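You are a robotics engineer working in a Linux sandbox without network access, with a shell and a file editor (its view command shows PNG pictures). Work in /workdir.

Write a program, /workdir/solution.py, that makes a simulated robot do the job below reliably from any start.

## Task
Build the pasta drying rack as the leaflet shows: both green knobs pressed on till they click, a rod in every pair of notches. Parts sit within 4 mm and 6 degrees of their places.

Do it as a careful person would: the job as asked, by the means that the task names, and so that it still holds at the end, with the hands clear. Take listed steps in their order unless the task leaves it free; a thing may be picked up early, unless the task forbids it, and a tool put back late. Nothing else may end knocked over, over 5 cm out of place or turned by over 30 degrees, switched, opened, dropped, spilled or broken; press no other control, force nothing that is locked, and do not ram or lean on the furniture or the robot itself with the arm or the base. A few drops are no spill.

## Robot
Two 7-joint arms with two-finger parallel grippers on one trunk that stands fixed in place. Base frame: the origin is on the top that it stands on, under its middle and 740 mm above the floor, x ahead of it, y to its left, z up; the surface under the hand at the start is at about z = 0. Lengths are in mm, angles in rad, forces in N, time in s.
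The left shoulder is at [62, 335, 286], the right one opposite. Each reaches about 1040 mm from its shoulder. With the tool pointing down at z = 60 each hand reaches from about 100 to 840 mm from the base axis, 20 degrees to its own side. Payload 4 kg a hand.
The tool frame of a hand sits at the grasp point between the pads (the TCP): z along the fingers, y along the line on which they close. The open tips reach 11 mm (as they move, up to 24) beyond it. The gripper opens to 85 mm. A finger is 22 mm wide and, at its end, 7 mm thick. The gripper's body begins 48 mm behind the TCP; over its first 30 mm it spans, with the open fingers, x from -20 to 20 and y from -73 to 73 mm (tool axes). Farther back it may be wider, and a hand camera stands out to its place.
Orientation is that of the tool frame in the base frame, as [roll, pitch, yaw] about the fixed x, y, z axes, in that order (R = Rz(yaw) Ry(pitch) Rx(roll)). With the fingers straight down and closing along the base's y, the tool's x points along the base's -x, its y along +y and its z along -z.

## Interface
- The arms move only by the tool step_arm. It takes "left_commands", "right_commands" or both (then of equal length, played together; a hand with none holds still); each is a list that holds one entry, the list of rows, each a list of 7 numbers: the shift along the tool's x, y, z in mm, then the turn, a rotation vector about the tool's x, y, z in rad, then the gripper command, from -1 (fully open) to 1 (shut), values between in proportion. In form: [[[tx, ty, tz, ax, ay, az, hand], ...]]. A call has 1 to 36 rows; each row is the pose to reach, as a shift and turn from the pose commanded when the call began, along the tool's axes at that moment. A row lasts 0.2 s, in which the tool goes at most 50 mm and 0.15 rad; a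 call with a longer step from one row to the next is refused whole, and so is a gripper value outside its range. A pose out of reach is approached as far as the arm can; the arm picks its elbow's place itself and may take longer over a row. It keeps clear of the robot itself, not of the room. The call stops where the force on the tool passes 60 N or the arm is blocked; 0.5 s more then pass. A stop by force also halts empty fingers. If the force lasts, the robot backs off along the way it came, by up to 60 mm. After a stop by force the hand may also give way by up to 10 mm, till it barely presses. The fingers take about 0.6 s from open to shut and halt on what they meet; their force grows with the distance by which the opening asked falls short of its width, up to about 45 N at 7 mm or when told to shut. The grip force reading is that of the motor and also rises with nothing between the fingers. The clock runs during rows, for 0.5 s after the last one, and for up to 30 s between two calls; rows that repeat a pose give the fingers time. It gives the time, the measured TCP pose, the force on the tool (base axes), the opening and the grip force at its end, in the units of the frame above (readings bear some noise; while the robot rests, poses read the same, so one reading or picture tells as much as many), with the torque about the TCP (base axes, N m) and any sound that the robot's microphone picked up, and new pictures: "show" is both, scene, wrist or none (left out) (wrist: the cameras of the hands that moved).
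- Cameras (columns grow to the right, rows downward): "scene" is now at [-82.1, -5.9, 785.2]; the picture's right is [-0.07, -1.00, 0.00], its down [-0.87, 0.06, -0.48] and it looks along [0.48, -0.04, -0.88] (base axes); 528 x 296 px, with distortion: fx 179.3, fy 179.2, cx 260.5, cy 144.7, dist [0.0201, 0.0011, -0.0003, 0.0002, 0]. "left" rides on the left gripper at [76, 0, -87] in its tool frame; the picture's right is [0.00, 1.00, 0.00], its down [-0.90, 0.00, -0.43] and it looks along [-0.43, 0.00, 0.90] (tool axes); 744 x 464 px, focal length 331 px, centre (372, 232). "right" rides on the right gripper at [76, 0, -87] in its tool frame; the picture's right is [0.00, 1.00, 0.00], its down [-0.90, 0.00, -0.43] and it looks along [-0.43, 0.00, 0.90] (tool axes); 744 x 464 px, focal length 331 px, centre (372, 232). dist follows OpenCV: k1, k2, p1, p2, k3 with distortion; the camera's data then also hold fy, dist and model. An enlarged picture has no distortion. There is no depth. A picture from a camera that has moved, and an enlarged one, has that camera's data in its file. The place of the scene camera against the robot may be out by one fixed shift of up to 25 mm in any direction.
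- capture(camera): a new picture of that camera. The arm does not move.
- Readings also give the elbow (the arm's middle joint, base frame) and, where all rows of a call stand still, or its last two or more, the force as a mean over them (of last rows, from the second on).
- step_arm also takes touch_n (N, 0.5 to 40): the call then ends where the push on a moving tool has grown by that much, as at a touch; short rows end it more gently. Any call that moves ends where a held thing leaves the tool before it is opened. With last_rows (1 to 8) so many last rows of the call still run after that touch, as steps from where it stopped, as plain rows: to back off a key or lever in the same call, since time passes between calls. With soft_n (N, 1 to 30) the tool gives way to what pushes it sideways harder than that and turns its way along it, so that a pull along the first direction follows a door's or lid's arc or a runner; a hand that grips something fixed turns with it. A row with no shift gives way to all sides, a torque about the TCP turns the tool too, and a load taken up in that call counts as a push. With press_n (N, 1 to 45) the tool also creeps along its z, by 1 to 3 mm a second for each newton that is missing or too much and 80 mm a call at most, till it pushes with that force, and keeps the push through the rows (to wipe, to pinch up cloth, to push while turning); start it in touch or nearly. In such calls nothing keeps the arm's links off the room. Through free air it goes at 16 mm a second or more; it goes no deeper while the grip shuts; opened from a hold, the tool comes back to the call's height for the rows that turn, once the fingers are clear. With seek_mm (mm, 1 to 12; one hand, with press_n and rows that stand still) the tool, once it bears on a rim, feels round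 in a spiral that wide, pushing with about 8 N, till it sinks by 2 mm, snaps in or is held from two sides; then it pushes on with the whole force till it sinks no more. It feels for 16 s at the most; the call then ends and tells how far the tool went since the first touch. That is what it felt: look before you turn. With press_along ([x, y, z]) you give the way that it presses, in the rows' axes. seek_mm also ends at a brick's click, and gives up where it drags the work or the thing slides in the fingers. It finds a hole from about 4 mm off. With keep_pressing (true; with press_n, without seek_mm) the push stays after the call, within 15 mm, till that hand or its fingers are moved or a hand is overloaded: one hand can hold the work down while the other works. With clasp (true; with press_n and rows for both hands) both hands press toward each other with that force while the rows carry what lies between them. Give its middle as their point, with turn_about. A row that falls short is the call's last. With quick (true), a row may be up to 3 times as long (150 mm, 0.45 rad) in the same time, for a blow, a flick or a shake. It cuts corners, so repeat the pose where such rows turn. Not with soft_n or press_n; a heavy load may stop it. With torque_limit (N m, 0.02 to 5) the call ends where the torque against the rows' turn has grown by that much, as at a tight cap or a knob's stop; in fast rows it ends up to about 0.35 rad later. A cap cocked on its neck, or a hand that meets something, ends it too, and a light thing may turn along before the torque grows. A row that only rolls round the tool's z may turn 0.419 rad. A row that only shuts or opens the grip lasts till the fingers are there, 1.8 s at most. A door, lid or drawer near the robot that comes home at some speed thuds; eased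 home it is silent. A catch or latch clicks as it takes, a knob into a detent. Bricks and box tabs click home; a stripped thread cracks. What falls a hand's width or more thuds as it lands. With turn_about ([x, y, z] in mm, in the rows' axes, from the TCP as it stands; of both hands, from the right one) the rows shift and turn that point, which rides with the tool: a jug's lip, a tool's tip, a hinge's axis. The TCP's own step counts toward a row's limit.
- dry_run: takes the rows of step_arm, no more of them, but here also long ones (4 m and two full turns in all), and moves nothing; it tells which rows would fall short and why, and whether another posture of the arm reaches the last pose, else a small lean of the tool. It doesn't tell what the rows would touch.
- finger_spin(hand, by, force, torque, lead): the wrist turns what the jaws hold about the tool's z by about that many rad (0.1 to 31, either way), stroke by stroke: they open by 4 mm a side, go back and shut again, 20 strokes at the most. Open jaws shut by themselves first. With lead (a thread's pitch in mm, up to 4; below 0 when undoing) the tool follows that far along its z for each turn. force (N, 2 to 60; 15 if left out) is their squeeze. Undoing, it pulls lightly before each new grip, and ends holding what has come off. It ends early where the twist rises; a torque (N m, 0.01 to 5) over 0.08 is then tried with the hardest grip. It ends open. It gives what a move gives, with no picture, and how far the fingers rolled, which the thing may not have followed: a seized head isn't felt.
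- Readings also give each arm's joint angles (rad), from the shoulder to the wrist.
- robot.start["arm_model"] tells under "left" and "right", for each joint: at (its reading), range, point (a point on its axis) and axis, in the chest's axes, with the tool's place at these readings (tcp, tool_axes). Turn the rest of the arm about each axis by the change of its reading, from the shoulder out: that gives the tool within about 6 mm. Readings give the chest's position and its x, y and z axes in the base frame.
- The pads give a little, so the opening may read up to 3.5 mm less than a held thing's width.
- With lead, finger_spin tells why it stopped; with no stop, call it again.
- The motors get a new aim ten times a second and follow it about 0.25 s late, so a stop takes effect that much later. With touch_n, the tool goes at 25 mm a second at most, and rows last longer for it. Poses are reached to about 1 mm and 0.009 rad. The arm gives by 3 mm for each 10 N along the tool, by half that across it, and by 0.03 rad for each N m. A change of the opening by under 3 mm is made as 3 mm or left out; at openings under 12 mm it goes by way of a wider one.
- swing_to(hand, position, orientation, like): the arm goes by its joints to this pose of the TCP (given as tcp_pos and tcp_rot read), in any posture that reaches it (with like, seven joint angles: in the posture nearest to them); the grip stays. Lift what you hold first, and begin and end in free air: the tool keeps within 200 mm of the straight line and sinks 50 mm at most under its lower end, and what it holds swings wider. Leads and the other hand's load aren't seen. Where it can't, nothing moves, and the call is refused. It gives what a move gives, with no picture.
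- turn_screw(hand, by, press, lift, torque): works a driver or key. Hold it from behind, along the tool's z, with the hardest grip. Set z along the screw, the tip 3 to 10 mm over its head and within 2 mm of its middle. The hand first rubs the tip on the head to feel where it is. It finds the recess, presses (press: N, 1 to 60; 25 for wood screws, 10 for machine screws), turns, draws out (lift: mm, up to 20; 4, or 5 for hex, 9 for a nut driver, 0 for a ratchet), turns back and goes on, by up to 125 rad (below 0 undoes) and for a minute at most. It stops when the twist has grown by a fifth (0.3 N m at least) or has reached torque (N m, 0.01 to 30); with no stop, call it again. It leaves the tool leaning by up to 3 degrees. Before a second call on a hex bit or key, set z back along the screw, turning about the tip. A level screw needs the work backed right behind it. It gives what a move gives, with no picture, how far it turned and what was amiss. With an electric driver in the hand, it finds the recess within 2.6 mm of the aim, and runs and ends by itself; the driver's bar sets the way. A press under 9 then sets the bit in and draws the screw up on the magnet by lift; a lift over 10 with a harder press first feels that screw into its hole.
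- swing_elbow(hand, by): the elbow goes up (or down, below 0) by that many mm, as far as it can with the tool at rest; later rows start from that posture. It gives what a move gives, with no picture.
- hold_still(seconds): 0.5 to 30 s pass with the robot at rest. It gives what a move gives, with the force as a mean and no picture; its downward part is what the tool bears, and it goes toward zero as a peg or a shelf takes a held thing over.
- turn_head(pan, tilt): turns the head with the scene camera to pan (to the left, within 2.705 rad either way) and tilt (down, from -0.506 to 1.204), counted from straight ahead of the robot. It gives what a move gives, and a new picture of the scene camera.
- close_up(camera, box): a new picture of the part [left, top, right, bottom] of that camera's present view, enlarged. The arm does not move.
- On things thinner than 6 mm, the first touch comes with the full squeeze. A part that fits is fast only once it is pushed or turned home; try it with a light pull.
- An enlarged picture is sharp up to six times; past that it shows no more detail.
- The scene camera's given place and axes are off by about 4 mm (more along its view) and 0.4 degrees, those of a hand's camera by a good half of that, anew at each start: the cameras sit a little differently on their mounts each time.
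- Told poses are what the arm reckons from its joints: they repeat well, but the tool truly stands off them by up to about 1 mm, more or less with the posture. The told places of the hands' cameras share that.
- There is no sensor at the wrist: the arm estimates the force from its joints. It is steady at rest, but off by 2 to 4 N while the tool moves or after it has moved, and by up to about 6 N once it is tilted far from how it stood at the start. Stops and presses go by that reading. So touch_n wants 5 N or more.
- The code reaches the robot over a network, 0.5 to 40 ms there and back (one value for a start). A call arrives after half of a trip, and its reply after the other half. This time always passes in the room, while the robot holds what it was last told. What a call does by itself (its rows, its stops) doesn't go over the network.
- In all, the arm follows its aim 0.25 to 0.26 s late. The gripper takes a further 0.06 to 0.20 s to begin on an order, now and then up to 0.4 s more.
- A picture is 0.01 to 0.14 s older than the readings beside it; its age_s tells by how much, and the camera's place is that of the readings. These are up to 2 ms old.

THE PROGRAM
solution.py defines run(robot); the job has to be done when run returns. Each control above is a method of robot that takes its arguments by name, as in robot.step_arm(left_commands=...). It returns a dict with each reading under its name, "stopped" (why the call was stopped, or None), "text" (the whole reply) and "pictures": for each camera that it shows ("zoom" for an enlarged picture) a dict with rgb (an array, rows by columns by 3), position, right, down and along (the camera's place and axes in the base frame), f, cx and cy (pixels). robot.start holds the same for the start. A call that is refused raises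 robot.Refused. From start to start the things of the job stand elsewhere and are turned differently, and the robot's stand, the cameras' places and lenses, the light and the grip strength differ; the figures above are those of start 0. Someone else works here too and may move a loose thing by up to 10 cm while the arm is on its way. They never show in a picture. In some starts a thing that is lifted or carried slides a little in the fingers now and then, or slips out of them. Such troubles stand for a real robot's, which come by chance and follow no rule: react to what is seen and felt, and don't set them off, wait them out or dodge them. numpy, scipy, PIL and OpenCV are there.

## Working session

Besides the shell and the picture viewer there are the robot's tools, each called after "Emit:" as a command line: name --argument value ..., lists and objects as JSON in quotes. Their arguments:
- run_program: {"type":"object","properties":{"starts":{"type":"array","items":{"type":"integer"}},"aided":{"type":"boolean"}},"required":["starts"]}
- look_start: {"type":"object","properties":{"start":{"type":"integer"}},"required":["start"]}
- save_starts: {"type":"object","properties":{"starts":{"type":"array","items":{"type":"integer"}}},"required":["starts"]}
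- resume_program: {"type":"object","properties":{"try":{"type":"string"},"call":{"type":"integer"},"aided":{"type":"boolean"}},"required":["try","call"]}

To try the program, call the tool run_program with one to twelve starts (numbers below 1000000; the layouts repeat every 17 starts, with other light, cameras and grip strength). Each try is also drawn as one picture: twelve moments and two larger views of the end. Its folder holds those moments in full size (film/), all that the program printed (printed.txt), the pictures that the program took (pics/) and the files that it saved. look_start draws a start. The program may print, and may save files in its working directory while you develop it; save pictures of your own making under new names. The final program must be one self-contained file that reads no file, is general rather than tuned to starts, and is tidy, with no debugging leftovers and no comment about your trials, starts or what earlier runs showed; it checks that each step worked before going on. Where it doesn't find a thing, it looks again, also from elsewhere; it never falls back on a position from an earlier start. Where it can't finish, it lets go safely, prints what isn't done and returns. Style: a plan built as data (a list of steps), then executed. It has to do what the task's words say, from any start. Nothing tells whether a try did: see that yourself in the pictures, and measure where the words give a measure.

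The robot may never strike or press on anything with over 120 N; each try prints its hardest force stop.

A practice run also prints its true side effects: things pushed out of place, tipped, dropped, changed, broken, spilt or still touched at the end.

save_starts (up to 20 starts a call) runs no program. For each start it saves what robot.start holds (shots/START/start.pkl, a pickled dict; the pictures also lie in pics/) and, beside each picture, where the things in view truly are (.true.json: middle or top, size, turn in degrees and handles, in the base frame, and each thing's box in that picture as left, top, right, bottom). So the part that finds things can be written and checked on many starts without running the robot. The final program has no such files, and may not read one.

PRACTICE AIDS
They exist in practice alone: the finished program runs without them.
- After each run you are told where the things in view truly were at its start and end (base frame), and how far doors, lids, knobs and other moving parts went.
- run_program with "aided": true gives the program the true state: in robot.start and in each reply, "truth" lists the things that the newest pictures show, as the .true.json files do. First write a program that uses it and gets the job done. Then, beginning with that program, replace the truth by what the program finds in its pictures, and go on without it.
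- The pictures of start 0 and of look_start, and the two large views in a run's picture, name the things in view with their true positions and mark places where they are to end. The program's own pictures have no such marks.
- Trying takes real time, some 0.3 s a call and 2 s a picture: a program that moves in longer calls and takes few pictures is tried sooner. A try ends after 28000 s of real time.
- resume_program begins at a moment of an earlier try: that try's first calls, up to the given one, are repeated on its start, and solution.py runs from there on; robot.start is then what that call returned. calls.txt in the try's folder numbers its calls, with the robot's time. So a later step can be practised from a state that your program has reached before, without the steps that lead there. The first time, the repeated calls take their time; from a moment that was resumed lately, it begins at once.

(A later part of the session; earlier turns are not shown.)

```bash
cd /workdir && cat src/h_plan.py src/i_workshop.py
```

```text
# ----------------------------------------------------------------------------
# How each kind of part is handled, and the plan
# ----------------------------------------------------------------------------


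@dataclass(eq=False)
class Grasp:
    """The pads close along the frame's y over the point (x, z), the finger tips reaching depth beyond it.

    On the way in they are open by spare more than the width.
    """
    point: tuple
    depth: float
    width: float
    lean: float = 0.0
    cost: float = 0.0
    frame: np.ndarray = field(default_factory=lambda: np.eye(4))
    spare: float = 13.0

    @property
    def tool(self):
        """The tool's pose in the part's frame."""
        return (self.frame @ shift(self.point[0], 0, self.point[1]) @ TOOL_DOWN @ spin(Y, self.lean)
                @ shift(z=self.depth - fingertip(self.width)))

    @property
    def opening(self):
        return self.width + self.spare

    @property
    def release(self):
        return self.width + 9


@dataclass
class Side:
    """A side of a stick as it lies on top: a frame at the stick's middle, and the stick's width and height."""
    frame: np.ndarray
    width: float
    height: float

    def grasp(self, x, lean, cost=0.0, raised=0.0):
        """A grasp whose finger tips just clear what the stick lies on, or are raised by so much from there."""
        tips = 1.5 + self.height / 16 + 11 * abs(np.sin(lean)) + raised
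        return Grasp((x, tips + 8 * np.cos(lean) - self.height / 2), 8, self.width, lean, cost, self.frame)

    def grasps(self, end):
        """Grasps all along the stick, up to this far from its middle. A thick one can also be taken by its upper half."""
        deep = [self.grasp(share * end, lean, 0.5 + abs(share) + 2 * abs(lean))
                for share in (0, -0.55, 0.55, -1, 1) for lean in (0, -0.4, 0.4, -0.6, 0.75)]
        return deep + [self.grasp(share * end, 0, 3 + abs(share), 11) for share in (0, -0.55, 0.55) if self.height > 20]

    @property
    def slant(self):
        """The grasp by which the stick is stood on its end, or laid down from there."""
        return self.grasp(92, 0.87, 1.0)

    @property
    def rest(self):
        return inverse(self.frame), self.slant


def sides_of(width, height):
    return [Side(shift(z=height / 2) @ spin(X, k * QUARTER), *size) for k, size in enumerate([(width, height), (height, width)] * 2)]


def grasps_of(sides, end):
    return [grasp for side in sides for grasp in [side.slant, *side.grasps(end)]]


@dataclass
class Handling:
    """grasps: the holds in which a part is put in place. shifts: those that serve only to set it down better.
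    rests: how to set it down, the better way first, each with the grasp that takes it up again.
    symmetries: the moves that leave it as it is.
    entry: how far above its seat it meets its mates. play: how far off it may be and still go in.
    far_looks (any one), near_look: where it is held (toward the camera, aside, above the seat) for the
    camera to see it and its mates. marks: its own points that are looked at closely.
    lift: how far it is lifted straight up. push: the force by which it is felt to be home.
    drop: from how far above its seat it is let go instead.
    """
    grasps: list
    shifts: list
    rests: list
    symmetries: list
    entry: float
    play: float
    far_looks: list
    near_look: tuple
    marks: list
    lift: float = 62.0
    push: float = 10.0
    drop: float = 0.0


def turns(count):
    return [spin(Z, 2 * np.pi * k / count) for k in range(count)]


UPRIGHT, ON_END = np.eye(4), spin(Y, -QUARTER)
TIPS = Grasp((0, 0), 0, 0)
POST_SIDE = Side(shift(z=100) @ spin(Y, -QUARTER), 24, 24)
ARM_SIDES, BAR_SIDES = sides_of(22, ARM_HEIGHT), sides_of(22, BAR_HEIGHT)
POST_GRASPS = [Grasp((0, 190), 9, 24), Grasp((0, 190), 9, 24, 0.26, 1.0), Grasp((0, 190), 9, 24, -0.26, 0.8),
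               Grasp((0, 188), 9, 24, -0.44, 1.6), Grasp((-3, 180), 7, 24, -0.61, 2.5)]
POST_SLANT = Grasp((-3, 140), 8, 24, -0.8, 1.0)
ARM_GRASPS = [Grasp((0, 13), 8.6, 22), Grasp((57, 13), 8.6, 22, 0, 0.5), Grasp((92, 13), 8.6, 22, 0, 1.8),
              *(Grasp((x, 13), 7, 22, lean, 1.2 + x / 60) for x in (0, 57, 92) for lean in (-0.35, 0.35))]
BAR_GRASPS = [Grasp((-30, 6), 3.4, 22), Grasp((-60, 6), 3.4, 22, 0, 0.8), Grasp((-30, 6), 1, 22, 0.3, 2.5),
              Grasp((-30, 6), 1, 22, -0.3, 2.5)]
KNOB_GRASPS = [Grasp((0, 20), 13.6, 25), Grasp((0, 20), 11, 25, 0.35, 1.5), Grasp((0, 20), 11, 25, -0.35, 1.5)]
KNOB_SLANTS = [Grasp((-2.6, 18), 7, 25, -0.61, 1.0), Grasp((0, 3), 4.5, 18, -2.18, 1.0)]
KNOB_SHIFTS = [*KNOB_SLANTS,
               *(Grasp((0, 19.5), 7 - 6 * abs(lean), 25, side * (KNOB_TILT + lean), 0.5 + 2 * abs(lean))
                 for side in (-1, 1) for lean in np.arange(-4, 6) * 0.15),
               *(Grasp((0, 0), depth, KNOB_HEIGHT, 0, 4 - depth / 3, shift(z=13) @ spin(X, side * QUARTER))
                 for side in (-1, 1) for depth in (3, 0.5)),
               *(Grasp((0, 5), 6 - 6 * abs(lean), 18, np.pi + lean, 1.0 + abs(lean)) for lean in np.arange(-4, 5) * 0.18)]
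ROD_GRASPS = [Grasp((-50, 0), 12, 12), Grasp((-50, 0), 4.5, 12, 0, 1.5), Grasp((-70, 0), 4.5, 12, 0, 2.0),
              *(Grasp((-50, 0), 1.8, 12, lean, 4.0) for lean in (-0.3, 0.3))]
HANDLING = {
    "post": Handling(
        POST_GRASPS, [POST_SLANT, *POST_SIDE.grasps(85), *replace(POST_SIDE, frame=POST_SIDE.frame @ spin(Z, np.pi)).grasps(85)],
        rests=[(UPRIGHT, POST_GRASPS[0]), (spin(Y, QUARTER), POST_SLANT)], symmetries=turns(4),
        entry=30, play=2.0, far_looks=[(-15, 25, 75), (-15, -25, 75)], near_look=(0, 0, 45), marks=[(0, 0, 0), (0, 0, 60)]),
    "arm": Handling(
        ARM_GRASPS, grasps_of(ARM_SIDES, 110),
        rests=[(UPRIGHT, ARM_GRASPS[1]), (ON_END, ARM_SIDES[0].slant), ARM_SIDES[1].rest, ARM_SIDES[2].rest], symmetries=turns(2),
        entry=49.5, play=2.0, far_looks=[(0, -35, 85)], near_look=(0, 32, 62), marks=[(-30, 0, 26), (0, 0, 26)]),
    "bar": Handling(
        BAR_GRASPS, grasps_of(BAR_SIDES[:2], 105),
        rests=[(UPRIGHT, BAR_GRASPS[0]), (ON_END, BAR_SIDES[0].slant), BAR_SIDES[1].rest],
        symmetries=turns(2) + [turn @ shift(z=BAR_HEIGHT) @ spin(X, np.pi) for turn in turns(2)],
        entry=23.5, play=1.3, far_looks=[(-190, -28, 55), (-110, -55, 60), (-40, -80, 120), (-40, 80, 120)], near_look=(0, 28, 36),
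        marks=[(-120, 0, 12), (-95, 0, 12)], push=8.0),
    "knob": Handling(
        KNOB_GRASPS, KNOB_SHIFTS,
        rests=[(UPRIGHT, KNOB_GRASPS[0]), (spin(Y, KNOB_TILT), KNOB_SLANTS[0]), (spin(X, np.pi), KNOB_SLANTS[1])], symmetries=turns(24),
        entry=11, play=1.2, far_looks=[(-60, 0, 48)], near_look=(0, 0, 39), marks=[(0, 0, 5), (0, 0, 21)], lift=35.0, push=6.0),
    "rod": Handling(
        ROD_GRASPS, Side(np.eye(4), 12, 12).grasps(115),
        rests=[(UPRIGHT, ROD_GRASPS[1])], symmetries=[turn @ spin(X, roll) for roll in (0, -0.25, 0.25, -0.5, 0.5) for turn in turns(2)],
        entry=10, play=2.0, far_looks=[(-190, 0, 65), (-90, 0, 90), (0, -80, 140), (0, 80, 140)], near_look=(0, 0, 40),
        marks=[(-135, 0, 0), (-110, 0, 0)], lift=85.0, push=6.0, drop=2.5),
}


@dataclass
class Step:
    """A part of this kind goes to this point of its mate, or midway between these points of its two mates."""
    name: str
    kind: str
    mates: tuple
    point: tuple
    turn: float = 0.0
    clicks: bool = False

    def mouths(self, built):
        """Where the part first meets each mate."""
        return np.array([apply(built[mate].pose, self.point + HANDLING[self.kind].entry * Z) for mate in self.mates])

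    def goal(self, built):
        """The part's pose in its seat. Between two mates it keeps near the middle of their axes, though they stand askew."""
        mouths, entry = self.mouths(built), HANDLING[self.kind].entry
        axes = [apply(built[mate].pose, (self.point[2] + entry) * Z) for mate in self.mates]
        heading, middle = yaw_of(built["base"].pose), mouths.mean(axis=0)
        if len(mouths) == 2:
            along = unit(mouths[1] - mouths[0])
            heading = np.arctan2(along[1], along[0])
            middle += 0.7 * along * (along @ (np.mean(axes, axis=0) - middle))
        return shift(*middle - entry * Z) @ spin(Z, heading + self.turn)


# The rods go to the two sides by turns, so that the rack stays balanced.
PLAN = [
    Step("post 1", "post", ("base",), (-POST_SPAN, 0, SLAB_TOP)),
    Step("post 2", "post", ("base",), (POST_SPAN, 0, SLAB_TOP)),
    Step("arm 1", "arm", ("post 1",), (0, 0, SHOULDER), turn=QUARTER),
    Step("arm 2", "arm", ("post 2",), (0, 0, SHOULDER), turn=QUARTER),
    Step("tie bar", "bar", ("post 1", "post 2"), (0, 0, SHOULDER + ARM_HEIGHT)),
    Step("knob 1", "knob", ("post 1",), (0, 0, SHOULDER + ARM_HEIGHT + BAR_HEIGHT + 0.5), clicks=True),
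    Step("knob 2", "knob", ("post 2",), (0, 0, SHOULDER + ARM_HEIGHT + BAR_HEIGHT + 0.5), clicks=True),
    *(Step(f"rod {number}", "rod", ("arm 1", "arm 2"), (notch, 0, NOTCH_FLOOR + ROD_RADIUS))
      for number, notch in enumerate(sorted(NOTCHES, key=abs), 1)),
]
# ----------------------------------------------------------------------------
# Keeping track of where everything is
# ----------------------------------------------------------------------------

# Where the left hand looks from (x, y, z, heading); the right hand mirrors it.
VANTAGES = [(300, 560, 380, 1.57), (410, 350, 370, 1.57), (400, 330, 380, 0), (250, 130, 380, 1.0), (400, 90, 370, -1.57)]
MORE_VANTAGES = [(450, 600, 400, 0.6), (330, 450, 420, -0.7), (470, 180, 400, 0.3), (150, 60, 420, 0.5), (330, 0, 430, -2.2)]


class Workshop(Arms):
    """The arms, with what they know of the rack and of the loose parts."""

    def __init__(self, robot):
        super().__init__(robot)
        self.built = {}
        self.views = []
        self.bare = None
        self.doubted = []
        self.has_lifted = False
        self.setbacks = 0

    def loose(self, kind):
        taken = [*self.built.values(), *(hand.held for hand in self.hands)]
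        return [thing for thing in self.things if thing.kind == kind and thing not in taken]

    def missing(self):
        """How many parts of each kind are unaccounted for."""
        counts = {kind: sum(step.kind == kind for step in PLAN) - sum(t.kind == kind for t in self.things) for kind in HANDLING}
        return {kind: count for kind, count in counts.items() if count > 0}

    def around(self, *ignored):
        """The things that may hide another in a picture."""
        held = [hand.held for hand in self.hands]
        return [thing for thing in self.obstacles(*ignored, *held) if thing.kind not in ("unseen", "wall")]

    def bareness(self, points):
        """Up to 1: how surely the table is bare round each of the points, less far aside of the base, where the table may end."""
        cells = np.clip((points[..., :2] - TABLE_AREA[0]) // CELL, 0, np.subtract(self.bare.shape[::-1], 1)).astype(int)
        aside = np.abs(points[..., 1] - self.built["base"].middle[1])
        return self.bare[cells[..., 1], cells[..., 0]] - 2 * ramp(aside, 430, 680)

    def look(self, hand, *targets, margin=14.0):
        """A picture, and an enlarged one of each set of points that it shows."""
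        view = hand.look()
        zooms = [hand.zoom(view, points, margin) for points in targets]
        return [view] + [zoom for zoom in zooms if zoom is not None]

    def tour(self, vantages):
        """Pictures from the vantage points of both hands."""
        views = []
        for hand in sorted(self.hands, key=lambda hand: (hand.held is not None, hand.side)):
            self.park(self.other(hand))
            rise = max((self.load(hand)[:, 2:].sum(axis=1)).max() - 60, 0)
            for x, y, z, heading in vantages if hand.side > 0 else vantages[::-1]:
                hand.opening = 0 if hand.held else 24
                try:
                    self.travel(hand, tool_down((x, y * hand.side, z + rise), heading * hand.side))
                except Trouble:
                    continue
                views.append(hand.look())
                views[-1].load = [Thing(hand.held.kind, hand.pose @ hand.grip)] if hand.held else []
        return views

    def circle(self, hand, height, shares):
        """Pictures from above the base, the wrist turned by these shares of its range."""
        self.park(self.other(hand))
        middle, views = (*self.built["base"].pose[:2, 3], height), []
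        poses = np.array([tool_down(middle, heading) @ shift(x=-15) for heading in np.arange(-np.pi, np.pi, 0.26)])
        cost, joints = self.rate(hand, poses[:, None], hand.opening, (), 0)
        cost[self.room(hand, joints) < TRAVEL_MARGIN] = np.inf
        usable = [k for k in np.argsort(joints[:, 6]) if cost[k] < cost.min() + 1.5]
        for k in dict.fromkeys(usable[round(share * (len(usable) - 1))] for share in shares if usable):
            with suppress(Trouble):
                self.travel(hand, poses[k], joints[k])
                views.append(hand.look())
        return views

    def survey(self):
        """Finds everything anew; where something isn't seen, looks from other places too."""
        views = []
        for hand in self.hands:
            if len(self.built) > 1 and not hand.held:
                hand.opening = 24
                views += self.circle(hand, 480, (0.3, 0.7))
        for vantages, least in ((VANTAGES, 0.55), (MORE_VANTAGES, 0.46)):
            self.views = views = views + self.tour(vantages)
            if self.find_base():
                self.find_fixtures()
                self.find_rack()
                if self.find_loose(self.has_lifted or vantages is MORE_VANTAGES, least):
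                    return
        if not self.built:
            raise Trouble("the base isn't seen")

    def find_base(self):
        """Finds the base; what is built on it goes along. Returns whether it is seen."""
        if not self.built:
            base = first_base([hand.camera for hand in self.hands], self.views)
            self.built = {"base": base} if base else {}
            return base is not None
        base, *parts = self.built.values()
        places = [base.pose] + [sighting.fit.pose for sighting in resting(Overview(self.views), {"base": 1}, LOW_FLOORS)]
        trials = []
        for place in places:
            place = place if abs(wrap(yaw_of(place) - yaw_of(base.pose))) < QUARTER else place @ spin(Z, np.pi)
            level = shift(*place[:2, 3]) @ spin(Z, yaw_of(place))
            moved = [Thing(part.kind, level @ inverse(base.pose) @ part.pose) for part in parts]
            trials.append(fit(base.shape, level, self.views, [5, 5, 0.3, 0.001, 0.001, 0.03], 7, moved))
        best = strongest(trials)
        DEBUG('fit', 'base again', best)
        if best.support < 0.5:
            return False
        change = best.pose @ inverse(base.pose)
        for thing in self.built.values():
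            thing.pose = change @ thing.pose
        return True

    def find_fixtures(self):
        """Forgets where the parts were, and finds the leaflet and the bare table."""
        self.bare = cv2.erode(cv2.blur(Overview(self.views).slice("table", 0), (5, 5)), np.ones((25, 25)))
        leaflet = find_leaflet(self.views)
        kept = ("wall", "holder") if leaflet else ("wall", "holder", "leaflet")
        self.things = [thing for thing in self.things if thing.kind in kept]
        self.things += filter(None, [leaflet, self.built["base"], *(hand.held for hand in self.hands)])

    def find_rack(self):
        """Finds the parts that are in their places, or nearly."""
        for step in PLAN:
            expected = self.built.pop(step.name, None)
            if all(mate in self.built for mate in step.mates):
                part, others = Thing(step.kind, step.goal(self.built)), list(self.built.values())
                views = best_views(self.views, part.shape, part.pose, others)
                if expected and not views:
                    self.built[step.name] = part
                if step.name in self.built or self.inspect(step, part, views, others, 0.42 if expected else 0.7):
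                    self.things.append(part)

    def inspect(self, step, part, views, others, enough):
        """Looks for the part in the step's place and counts it as built if it sits well. Returns whether it is seen."""
        goal = step.goal(self.built)
        result = fit_sliding(Thing(part.kind, goal), views, [3, 3, 1.5, 0.01, 0.02, 0.04], 5, others, span=30 * (part.kind == "rod"))
        DEBUG('fit', 'inspect ' + step.name, result, Thing(part.kind, goal), views, others)
        if result.length < 20 or result.support < enough or result.is_off_colour(0.2):
            return False
        part.pose, error = result.pose, inverse(goal) @ result.pose
        aside = abs(error[0, 3]) if part.kind == "rod" else 0
        if aside < 3 and error[2, 3] < 5 and error[2, 2] > np.cos(0.09):
            self.built[step.name] = part
        return True

    def find_loose(self, on_rack, least):
        """Finds the missing parts on the table and, if asked, on and against the rack. Returns whether all are surely found."""
        wanted, known = self.missing(), self.around()
        table = Overview(self.views, known)
        sightings = list(resting(table, wanted, LOW_FLOORS))
        if on_rack:
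            rack = Overview(self.views, known, self.built["base"].middle[:2] + [[-300], [300]])
            sightings += [*resting(rack, wanted, HIGH_FLOORS, 0.8), *leaning(rack, wanted, 0.8)]
        found = likeliest(sightings, wanted, table, self.doubted, least)
        self.things += found
        if not any(thing.kind == "holder" for thing in self.things):
            self.things += [Thing("holder", shift(z=BOARD_TOP - post.bottom) @ post.pose) for post in self.loose("post") if post.axis[2] > 0.98]
        DEBUG('things', self)
        return not self.missing() and not any(same_thing(*pair) for pair in itertools.product(found, self.doubted))

    def tune_cameras(self):
        """Calibrates the hand cameras finely, on the base seen from close by and from several sides."""
        base = self.built["base"]
        views = [view for hand in self.hands for view in self.circle(hand, 190, (0, 0.33, 0.67, 1))]
        result = fit(base.shape, base.pose, views, [3, 3, 0.3, 0.001, 0.001, 0.02], 5, self.around(base))
        if result.support < max(0.5 - 0.07 * self.setbacks, 0.3):
            raise Trouble("the base isn't where it was")
        calibrate([hand.camera for hand in self.hands], self.views + views, base, self.around(base))
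        DEBUG('cameras', self, self.views + views)
```

```bash
cd /workdir && cat src/j_builder.py src/z_run.py
```

```text
# ----------------------------------------------------------------------------
# Choosing how to take a part and where to put it
# ----------------------------------------------------------------------------

HOVER = 95.0


def displaced(tool, offset):
    """The tool pose moved level toward its camera's side, aside and up."""
    aside = unit(tool[:3, 1] * [1, 1, 0])
    return shift(*np.dot(offset, [np.cross(Z, aside), aside, Z])) @ tool


def way_in(tool, kind, aside):
    """The tool's path to a grasp: a look from aside, the way in along the fingers, and the lift."""
    inward = [tool @ shift(z=-back) for back in np.linspace(HOVER, 0, 5)]
    return [tool @ shift(0, aside, -HOVER - 10), *inward, shift(z=HANDLING[kind].lift) @ tool]


def lesser_rests(hand):
    """Ways to let go of the held part however it hangs in the fingers, those that let it fall least first."""
    def fall(tool):
        part = Thing(hand.held.kind, tool @ hand.grip)
        return part.middle[2] - min(part.bottom, lowest(carried(tool[None], hand_spheres(hand.width)))[0])

    tools = sorted((TOOL_DOWN @ spin(Y, lean) for lean in np.linspace(-0.9, 0.9, 13)), key=fall)
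    return [(pose(turn=(tool @ hand.grip)[:3, :3]), None) for tool in tools]


@dataclass
class Choice:
    """A way to take a thing: the tool's path, the posture at its start, and the rest if it is only to be set down."""
    cost: float
    hand: Hand
    thing: Thing
    grasp: Grasp
    path: np.ndarray = None
    joints: np.ndarray = None
    rest: tuple = None


def feasible(choices, most=None):
    """The choices that can be carried out (or the first so many of them), the cheapest first."""
    return sorted(itertools.islice((choice for choice in choices if np.isfinite(choice.cost)), most), key=lambda choice: choice.cost)


class Planner(Workshop):
    """Finds grasps and places that the hands can reach without touching anything."""

    def __init__(self, robot):
        super().__init__(robot)
        self.failed_grasps = []

    def cheapest(self, cost):
        """The index of the least cost. After setbacks chance has a say, so that the same thing isn't tried again."""
        cost = cost + self.setbacks * self.random.uniform(0, 1, len(cost))
        return int(cost.argmin()), float(cost.min())

    def way_to_take(self, hand, thing, grasp):
        """The best way for this hand to take the thing by this grasp."""
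        tools = [thing.pose @ twin @ grasp.tool for twin in HANDLING[thing.kind].symmetries]
        paths = np.array([way_in(tool, thing.kind, aside) for tool in tools for aside in (-50, 50)
                          if tool[2, 2] < -0.5 and abs(tool[2, 1]) < 0.55])
        if not len(paths):
            return Choice(np.inf, hand, thing, grasp)
        cost, joints = self.rate(hand, paths, grasp.opening, [thing], min(thing.bottom, BOARD_TOP))
        for failed in self.failed_grasps:
            changes = inverse(failed) @ paths[:, -2]
            cost[(np.linalg.norm(changes[:, :3, 3], axis=1) < 30) & (np.abs(changes[:, 1, 1]) > 0.95)] = np.inf
        best, least = self.cheapest(cost)
        return Choice(least + grasp.cost, hand, thing, grasp, paths[best], joints[best])

    def way_to_drag(self, hand, thing):
        """The best way for this hand to draw a low thing toward the open, the finger tips pressed on top of it."""
        others, top = self.obstacles(thing), 2 * thing.middle[2] - thing.bottom
        moves = np.array([shift(*length * turn[:3, 0]) for length in (10, 22, 40) for turn in turns(12)])
        there, beyond = (carried(change @ thing.pose, part_spheres(thing.shape)) for change in (moves, moves @ moves))
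        room = np.minimum(clearance(there[:, :, None] + [0, 0, 20, 0], others, self.stands), 40) + 15 * self.bareness(beyond)
        room = room.mean(axis=1)
        room[clearance(there, others, self.stands) < min(spacing(thing, others), 0) - 6] = -np.inf
        tools = [tool_down((*thing.middle[:2], top), thing.heading + yaw_of(turn), lean) @ shift(9 * np.sign(lean), 0, -fingertip(0))
                 for turn in turns(2 if thing.is_long else 12) for lean in (0, -0.35, 0.35, -0.7, 0.7)]
        paths = np.array([[*way_in(tool, thing.kind, aside)[:-1], moves[room.argmax()] @ tool] for tool in tools for aside in (-50, 50)])
        cost, joints = self.rate(hand, paths, TIPS.opening, [thing], 0)
        best, least = self.cheapest(cost + 3 + 3 * paths[:, -1, 2, 2])
        return Choice(least if top - thing.bottom < 45 else np.inf, hand, thing, TIPS, paths[best], joints[best])

    def way_to_fit(self, hand, step, part, grasp, grip):
        """The best way to bring a part, so gripped, to its seat: cost, the part's turn there, path and first posture."""
        handling, goal = HANDLING[step.kind], step.goal(self.built)
        ways = [(rank, twin, [far, handling.near_look, (0, 0, handling.entry), (0, 0, 0)])
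                for rank, far in enumerate(handling.far_looks) for twin in handling.symmetries if twin[2, 2] > 0]
        paths = np.array([[displaced(goal @ twin @ inverse(grip), offset) for offset in offsets] for _, twin, offsets in ways])
        cost, joints = self.rate(hand, paths, grasp.release, [part], 0)
        room = clearance(carried(paths[:, 0] @ grip, part_spheres(part.shape)), self.obstacles(part), self.stands)
        best, least = self.cheapest(np.where(room > 3, cost + 2 * ramp(-room, -20, 0) + [way[0] for way in ways], np.inf))
        return least, ways[best][1], paths[best], joints[best]

    def free_spots(self, near):
        """Places of bare table, away from everything, the best first."""
        spots = np.array([(x, y, 20.0, 0.0) for x in range(120, 500, 35) for y in range(-630, 631, 35)])
        bare = self.bareness(spots)
        room = clearance(spots[:, None], self.things, self.stands)
        worth = 250 * bare + 3 * np.minimum(room, 110) - 0.25 * np.linalg.norm(spots[:, :2] - near[:2], axis=1)
        worth[(room < 45) | (bare < -0.3)] = -np.inf
        chosen = []
        while len(chosen) < 16 and np.isfinite(worth.max()):
            chosen.append(spots[worth.argmax(), :2])
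            worth[np.linalg.norm(spots[:, :2] - chosen[-1], axis=1) < 60] = -np.inf
        return chosen

    def way_to_set_down(self, hand, part, grasp, grip, rest, spots):
        """The best way to set a part, so gripped, down to rest: cost, its pose there and the posture above."""
        turn, next_grasp = rest
        twin = min(HANDLING[part.kind].symmetries, key=lambda twin: np.round((turn @ twin @ inverse(grip))[2, 2], 4))
        tool = turn @ twin @ inverse(grip)
        if tool[2, 2] > -0.55 or abs(tool[2, 1]) > 0.25 or not spots:
            return np.inf, None, None
        places = np.array([Rest(part.kind, turn).placed(*spot, 0, k * np.pi / 6) for spot in spots for k in range(12)])
        raised = max(1.5 - lowest(carried(places[:1] @ twin @ inverse(grip), hand_spheres(grasp.width)))[0], 0)
        tools = shift(z=raised) @ places @ twin @ inverse(grip)
        cost, joints = self.rate(hand, np.stack([shift(z=60) @ tools, tools, tools @ shift(z=-60)], axis=1), grasp.release, [part], -5)
        if next_grasp:
            onward = np.array([way_in(place @ next_grasp.tool, part.kind, 0) for place in places])
            cost += np.min([self.rate(taker, onward, next_grasp.opening, [part], -5)[0] for taker in self.hands], axis=0)
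            cost += raised / 4 if raised < 14 else np.inf
        spheres = carried(places, part_spheres(part.shape))
        cost += 3 * (1 - self.bareness(spheres).min(axis=1)) + np.linspace(0, 2, len(cost))
        best, least = self.cheapest(np.where(clearance(spheres, self.obstacles(part), self.stands) > 35, cost, np.inf))
        return least, shift(z=raised) @ places[best] @ twin, joints[best]

    def takes(self, things, grasps):
        return feasible(self.way_to_take(*way) for way in itertools.product(self.hands, things, grasps))

    def ways_to_seat(self, step, things):
        """Ways to take one of the things to its seat; None if the seat can't be reached at all."""
        grasps = HANDLING[step.kind].grasps
        fitting = {(hand, grasp): self.way_to_fit(hand, step, things[0], grasp, inverse(grasp.tool))[0]
                   for hand in self.hands for grasp in grasps}
        if not np.isfinite(min(fitting.values())):
            return None
        return feasible(replace(take, cost=take.cost + fitting[take.hand, take.grasp]) for take in self.takes(things, grasps))

    def ways_to_shift(self, things):
        """Ways to take one of the things, all of a kind, to a better place on the table."""
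        handling = HANDLING[things[0].kind]
        grasps = handling.grasps + handling.shifts
        takes = self.takes(things, grasps) or self.takes(things, [replace(grasp, spare=6) for grasp in grasps])
        spots, choices = self.free_spots(takes[0].thing.middle) if takes else [], []
        for rest in handling.rests:
            costs = (self.way_to_set_down(take.hand, take.thing, take.grasp, inverse(take.grasp.tool), rest, spots)[0] for take in takes)
            choices = choices or feasible((replace(take, cost=take.cost + cost, rest=rest) for take, cost in zip(takes, costs)), 4)
        return choices

    def ways_to_drag(self, things):
        return feasible(self.way_to_drag(hand, thing) for hand in self.hands for thing in things)

    def is_wedged(self, thing):
        """Whether the fingers have failed at this thing more than once."""
        return sum(clearance(np.array([[*tool[:3, 3], 0]]), [thing]) < 30 for tool in self.failed_grasps) > 1

    def choices(self, step, things):
        """Ways to get on with a step, the best first: to seat one of the things, to shift one or a part beside it, to drag one.

        Things that are wedged come first, then those that lie on the rack, as they may be in the way.
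        """
        yield from self.ways_to_drag(list(filter(self.is_wedged, things)))
        on_rack, seatings = [thing for thing in things if spacing(thing, self.built.values()) < 3], None
        for group in filter(None, (on_rack, things)):
            seatings = self.ways_to_seat(step, group)
            if seatings is not None or group is on_rack:
                yield from seatings or self.ways_to_shift(group)
        others = [other for kind in HANDLING for other in self.loose(kind) if other not in things]
        for other in sorted(others, key=lambda other: spacing(other, things)):
            if spacing(other, things) < 25:
                yield from self.ways_to_shift([other])
        if seatings is not None:
            yield from self.ways_to_drag(things)

    def choose(self, step, things):
        for choice in self.choices(step, things):
            DEBUG('choice', choice)
            return choice
        if self.failed_grasps:
            self.failed_grasps = []
            return self.choose(step, things)
        raise Trouble(f"no {step.kind} is seen that can be taken to its seat")


# ----------------------------------------------------------------------------
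# Picking up, turning over and putting in place
# ----------------------------------------------------------------------------

NUDGES = [(0, 0)] * 3 + [(np.cos(k * np.pi / 3), np.sin(k * np.pi / 3)) for k in (0, 2, 4, 1, 3, 5)]
MATE_SLACK = {"base": [3, 3, 0.4, 0.001, 0.001, 0.02], "post": [0.7, 0.7, 0.7, 0.02, 0.02, 0.03],
              "arm": [3, 3, 0.7, 0.015, 0.02, 0.04]}


class Builder(Planner):
    """Carries out steps of the plan."""

    def __init__(self, robot):
        super().__init__(robot)
        self.clicked = set()

    def is_done(self, step):
        if step.name not in self.built:
            self.clicked.discard(step.name)
        return step.name in (self.clicked if step.clicks else self.built)

    def examine(self, choice):
        """Looks at a thing from the two places above it and corrects its pose."""
        hand, thing, views = choice.hand, choice.thing, []
        self.park(self.other(hand))
        hand.opening = choice.grasp.opening
        for k in (0, 1):
            self.travel(hand, choice.path[k], None if k else choice.joints, list(choice.path[k + 1:]))
            views += self.look(hand, *([] if thing.is_long else [thing.middle]), margin=30)
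        starts = [(1.0, thing)]
        for rest in (rest for rest in RESTS if rest.kind == thing.kind):
            turned = (Thing(thing.kind, rest.placed(*thing.middle[:2], thing.bottom, thing.heading + h)) for h in rest.headings)
            starts += [(rest.odds, start) for start in turned if start.is_lying == thing.is_lying]
        results, others = [], self.around(thing)
        for odds, start in starts:
            result = fit_resting(start, views, others, span=18)
            results.append((odds * result.evidence, result))
            if result.good and result.support > 0.93:
                break
        result = max(results, key=lambda item: item[0])[1]
        if thing.is_long and result.support < 0.9:
            tilted = strongest(fit_leaning(Thing(thing.kind, start), views, others, 5) for start in (thing.pose, result.pose))
            result = tilted if tilted.support > result.support + 0.08 else result
        DEBUG('fit', 'examine ' + thing.kind, result, thing, views, others)
        if not result.good or (thing.kind == "rod" and is_notched(Thing("rod", result.pose), views, others)):
            self.doubted.append(thing)
            raise Trouble(f"the {thing.kind} isn't where it was")
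        thing.pose = result.pose

    def approach(self, step, things):
        """Chooses one of the things and brings a hand over it."""
        for _ in range(3):
            choice = self.choose(step, things)
            self.examine(choice)
            hand, thing, grasp = choice.hand, choice.thing, choice.grasp
            again = self.way_to_drag(hand, thing) if grasp is TIPS else self.way_to_take(hand, thing, grasp)
            if np.isfinite(again.cost):
                self.travel(hand, again.path[1], again.joints, list(again.path[2:]))
                return replace(again, rest=choice.rest)
        raise Trouble(f"the {step.kind} can't be reached")

    def drag(self, choice):
        """Presses the finger tips on the thing and draws it along."""
        hand, tool = choice.hand, choice.path[-2]
        move = choice.path[-1] @ inverse(tool)
        hand.move(tool @ shift(z=-25), speed=25)
        hand.go(tool @ shift(z=3), touch_n=6)
        hand.go(move @ hand.aim, speed=4, press_n=7, press_along=(-hand.aim[2, :3]).tolist())
        hand.aim = hand.pose
        hand.move(hand.aim @ shift(z=-60), speed=15)
        choice.thing.pose, self.failed_grasps = move @ choice.thing.pose, []

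    def seize(self, choice):
        """Goes down to the thing, shuts the fingers on it and sees how it sits in them."""
        hand, part, tool = choice.hand, choice.thing, choice.path[-2]
        hand.move(tool @ shift(z=-42), speed=25)
        if hand.go(tool, touch_n=9):
            if gap(hand.pose, tool)[0] > 7:
                self.failed_grasps.append(tool)
                raise Trouble("the fingers met something")
            hand.go(shift(z=1.5) @ hand.aim)
        hand.set_opening(0)
        hand.held, hand.grasp, self.has_lifted = part, choice.grasp, True
        hand.grip = shift(*(inverse(hand.pose) @ tool)[:3, 3] * [1, 0, 1]) @ inverse(choice.grasp.tool)
        try:
            if not -4 < hand.width - choice.grasp.width < 3:
                self.failed_grasps.append(tool)
                raise Trouble(f"the {part.kind} wasn't caught")
            self.measure_grip(hand, self.look(hand, *([] if part.is_long else [part.middle])))
        except Trouble:
            self.let_go(hand)
            raise

    def lift(self, hand):
        """Lifts the part straight up. If it slips down till the fingers have only a thin end of it, it is put back."""
        start = hand.aim
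        try:
            hand.move(shift(z=HANDLING[hand.held.kind].lift) @ start, speed=14)
        except Trouble:
            if not hand.has_lost_hold:
                hand.go(start, touch_n=6)
                self.let_go(hand)
            raise

    def check_hold(self, hand):
        """Raises if the part has left the fingers."""
        if hand.has_lost_hold:
            self.things.remove(hand.held)
            hand.held = None
            raise Trouble(SLIPPED)

    def measure_grip(self, hand, views):
        """Corrects where the part sits in the fingers: it may have slid or swivelled between the pads."""
        self.check_hold(hand)
        part, tool = hand.held, views[0].tool
        part.pose, pads = tool @ hand.grip, tool @ PADS
        roll = 0.004 if part.is_long else 0.03
        angles = (0.13, 0.28, 0.45, 0.65) + (0.85, 1.05, 1.25) * (part.kind == "rod")
        swivels = [np.eye(4)] + [spin(Y, side * angle) for angle in angles for side in (-1, 1)]
        swivels += [] if part.is_long else [spin(X, -0.15), spin(X, 0.15)]
        fits = [fit_sliding(part, views, [3, 0.7, 3, roll, 0.04, 0.006], 5, frame=pads, span=12)]
        for drop, swivel in itertools.product((0, 12), swivels):
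            if strongest(fits).good and strongest(fits).support > 0.88:
                break
            start = Thing(part.kind, shift(z=-drop) @ pads @ swivel @ inverse(pads) @ part.pose)
            fits.append(fit_sliding(start, views, [6, 0.7, 6, roll, 0.08, 0.006], 9, frame=pads, span=60))
        result = strongest(fits)
        DEBUG('fit', f'held {part.kind} ({len(fits)})', result, part, views, [], tool)
        if not result.good or result.is_off_colour(0.15):
            raise Trouble(f"the {part.kind} isn't seen in the fingers")
        part.pose, hand.grip = result.pose, inverse(tool) @ result.pose
        for view in views:
            view.load = [Thing(part.kind, part.pose)]

    def review_grip(self, hand):
        """Corrects where the part sits in the fingers, if it can be seen there."""
        views = self.look(hand, apply(hand.pose @ hand.grip, HANDLING[hand.held.kind].marks), margin=18)
        self.check_hold(hand)
        with suppress(Trouble):
            self.measure_grip(hand, views)

    def measure_mates(self, step, views):
        for mate in (self.built[name] for name in step.mates):
            result = fit(mate.shape, mate.pose, views, MATE_SLACK[mate.kind], 6, self.around(mate), mate.pose)
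            DEBUG('fit', 'mate ' + mate.kind, result, mate, views, self.around(mate))
            if result.good:
                mate.pose = result.pose
            elif result.length > 20:
                raise Trouble(f"the {mate.kind} isn't where it was")

    def sight(self, hand, step):
        """Brings the part over its seat, seeing both on the way. Returns its pose in the seat, or None if it has slid."""
        handling, grip, views = HANDLING[step.kind], hand.grip, []
        cost, twin, path, joints = self.way_to_fit(hand, step, hand.held, hand.grasp, grip)
        if not np.isfinite(cost):
            raise Trouble("the seat can't be reached with this grip")
        for k in (0, 1):
            spot = path[k] @ grip @ inverse(hand.grip)
            self.travel(hand, spot, None if k else joints, list(path[k + 1:]))
            mouth = min(step.mouths(self.built), key=lambda point: np.linalg.norm(point - apply(spot, (60, 0, 40))))
            seen = self.look(hand, [mouth, mouth - 10 * Z], apply(hand.pose @ hand.grip, handling.marks), margin=18)
            self.measure_grip(hand, seen)
            views += seen
            distance, angle = gap(grip, hand.grip)
            if distance > 10 or angle > 0.1:
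                return None
        self.measure_mates(step, views)
        return step.goal(self.built) @ twin

    def align(self, hand, place):
        """Brings the held part to a pose, correcting the tool's position till the readings agree."""
        hand.move(place @ inverse(hand.grip), speed=20, rest=1)
        for _ in range(3):
            error = (place - hand.pose @ hand.grip)[:2, 3]
            if np.abs(error).max() < 0.55:
                break
            hand.move(shift(*error) @ hand.aim, rest=1)

    def insert(self, hand, step):
        """Lowers the held part onto its mates, looking and trying again till it is home."""
        handling = HANDLING[step.kind]
        for nudge in NUDGES:
            seat = self.sight(hand, step)
            if seat is None:
                continue
            seat = shift(*np.multiply(nudge, 0.8 * handling.play)) @ seat
            hand.move(shift(z=handling.near_look[2]) @ seat @ inverse(hand.grip), speed=25)
            self.align(hand, shift(z=handling.entry + 4) @ seat)
            above = hand.aim
            hand.go(shift(z=(handling.drop or -3) - handling.entry - 4) @ above, touch_n=handling.push)
            self.check_hold(hand)
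            short = (hand.pose @ hand.grip - seat)[2, 3]
            DEBUG('insert', step, hand, seat, short)
            if short < handling.drop + min(handling.entry / 2, 6):
                return
            hand.move(shift(z=8) @ above, speed=12)
        raise Trouble(f"the {step.kind} doesn't go in")

    def press_home(self, hand, step):
        """Presses down, harder each time, till a click is heard."""
        for force in (18, 24, 32):
            if not hand.clicked:
                hand.press(force)
        if hand.clicked:
            self.clicked.add(step.name)

    def let_go(self, hand):
        """Opens the fingers and draws them back along themselves."""
        if hand.held:
            hand.held.pose, hand.held = hand.pose @ hand.grip, None
        hand.set_opening(hand.grasp.release)
        hand.move(hand.aim @ shift(z=-60), speed=15)

    def set_down(self, hand, rests):
        """Sets the held part down on the bare table, in the first of these ways that can be reached."""
        part, spots = hand.held, self.free_spots(hand.pose[:3, 3])
        self.park(self.other(hand))
        for rest in rests:
            cost, place, joints = self.way_to_set_down(hand, part, hand.grasp, hand.grip, rest, spots)
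            if np.isfinite(cost):
                break
        else:
            raise Trouble("there is no place to set the part down")
        self.travel(hand, shift(z=60) @ place @ inverse(hand.grip), joints, [place @ inverse(hand.grip)])
        self.review_grip(hand)
        DEBUG('setdown', hand, place)
        hand.go(shift(z=30) @ place @ inverse(hand.grip), speed=20)
        hand.go(shift(z=-34) @ hand.aim, touch_n=6)
        self.check_hold(hand)
        self.let_go(hand)
        part.pose = shift(z=-Thing(part.kind, place).bottom) @ place

    def put_away(self, hand):
        """Frees a hand of what it holds, in the best way that is left."""
        if hand.held:
            self.review_grip(hand)
            self.set_down(hand, HANDLING[hand.held.kind].rests + lesser_rests(hand))

    def confirm(self, hand, step, part):
        """Looks whether the part that was let go sits in its place; if it is off, it counts as loose."""
        hand.go(hand.aim @ shift(z=-25))
        self.built.pop(step.name, None)
        views = self.look(hand, *([] if part.is_long else [part.middle]), margin=20)
        if not self.inspect(step, part, views, self.around(part), 0.65):
            raise Trouble(f"{step.name} isn't seen in its place")

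    def carry_out(self, step):
        """One go at a step. It may only leave a part lying better for the next go."""
        for hand in self.hands:
            self.put_away(hand)
        in_place = self.built.get(step.name)
        choice = self.approach(step, [in_place] if in_place else self.loose(step.kind))
        if choice.grasp is TIPS:
            self.drag(choice)
            return
        hand, part = choice.hand, choice.thing
        self.seize(choice)
        hand.clicked = False
        if not in_place:
            self.lift(hand)
            if choice.rest:
                self.set_down(hand, [choice.rest])
                return
            self.insert(hand, step)
        if step.clicks:
            self.press_home(hand, step)
        self.let_go(hand)
        self.confirm(hand, step, part)

    def withdraw(self, hand):
        """Lifts what a hand holds, or draws its empty fingers back, unless that leaves it less room."""
        target = shift(z=60) @ hand.aim if hand.held else hand.aim @ shift(z=-60)
        joints = hand.can_reach([target])
        if hand.pose[2, 3] < 360 and joints is not None:
            before, after = self.room(hand, np.array([hand.joints, joints]))
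            if after > min(before, TRAVEL_MARGIN):
                hand.go(target, touch_n=15)

    def back_off(self):
        """After a setback: takes the hands away from whatever they are at, and sets down what they hold."""
        for hand in self.hands:
            hand.wait()
            hand.aim = hand.pose
            for action in (self.check_hold, self.withdraw, self.put_away, self.check_hold):
                with suppress(Trouble):
                    action(hand)

    def leave(self):
        """Ends with the hands empty and clear. A part for which no place is found is lowered till it rests on something."""
        self.back_off()
        for hand in self.hands:
            with suppress(Trouble):
                if hand.held:
                    hand.go(shift(z=-hand.pose[2, 3]) @ hand.aim, touch_n=6)
                    self.let_go(hand)
                self.park(hand)
# ----------------------------------------------------------------------------
# The job
# ----------------------------------------------------------------------------

MOST_GOES, MOST_SURVEYS = 10, 16


def work(builder):
    """Carries out the plan. Everything is surveyed at first, after each setback, and at the end as a check."""
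    goes, tuned = dict.fromkeys((step.name for step in PLAN), 0), False
    for _ in range(MOST_SURVEYS):
        try:
            builder.survey()
            if not tuned:
                builder.tune_cameras()
                tuned = True
            if all(map(builder.is_done, PLAN)):
                return
            for step in itertools.filterfalse(builder.is_done, PLAN):
                while not builder.is_done(step):
                    if goes[step.name] == MOST_GOES:
                        return
                    goes[step.name] += 1
                    DEBUG('step', step, builder)
                    builder.carry_out(step)
                builder.setbacks = 0
        except (Trouble, ValueError) as trouble:
            print(f"Setback: {trouble}.")
            DEBUG('trouble', trouble, builder)
            builder.setbacks += 1
            builder.back_off()


def run(robot):
    builder = Builder(robot)
    work(builder)
    builder.leave()
    left = [step.name for step in PLAN if not builder.is_done(step)]
    print("Not done: " + ", ".join(left) + "." if left else "The rack is built.")
```

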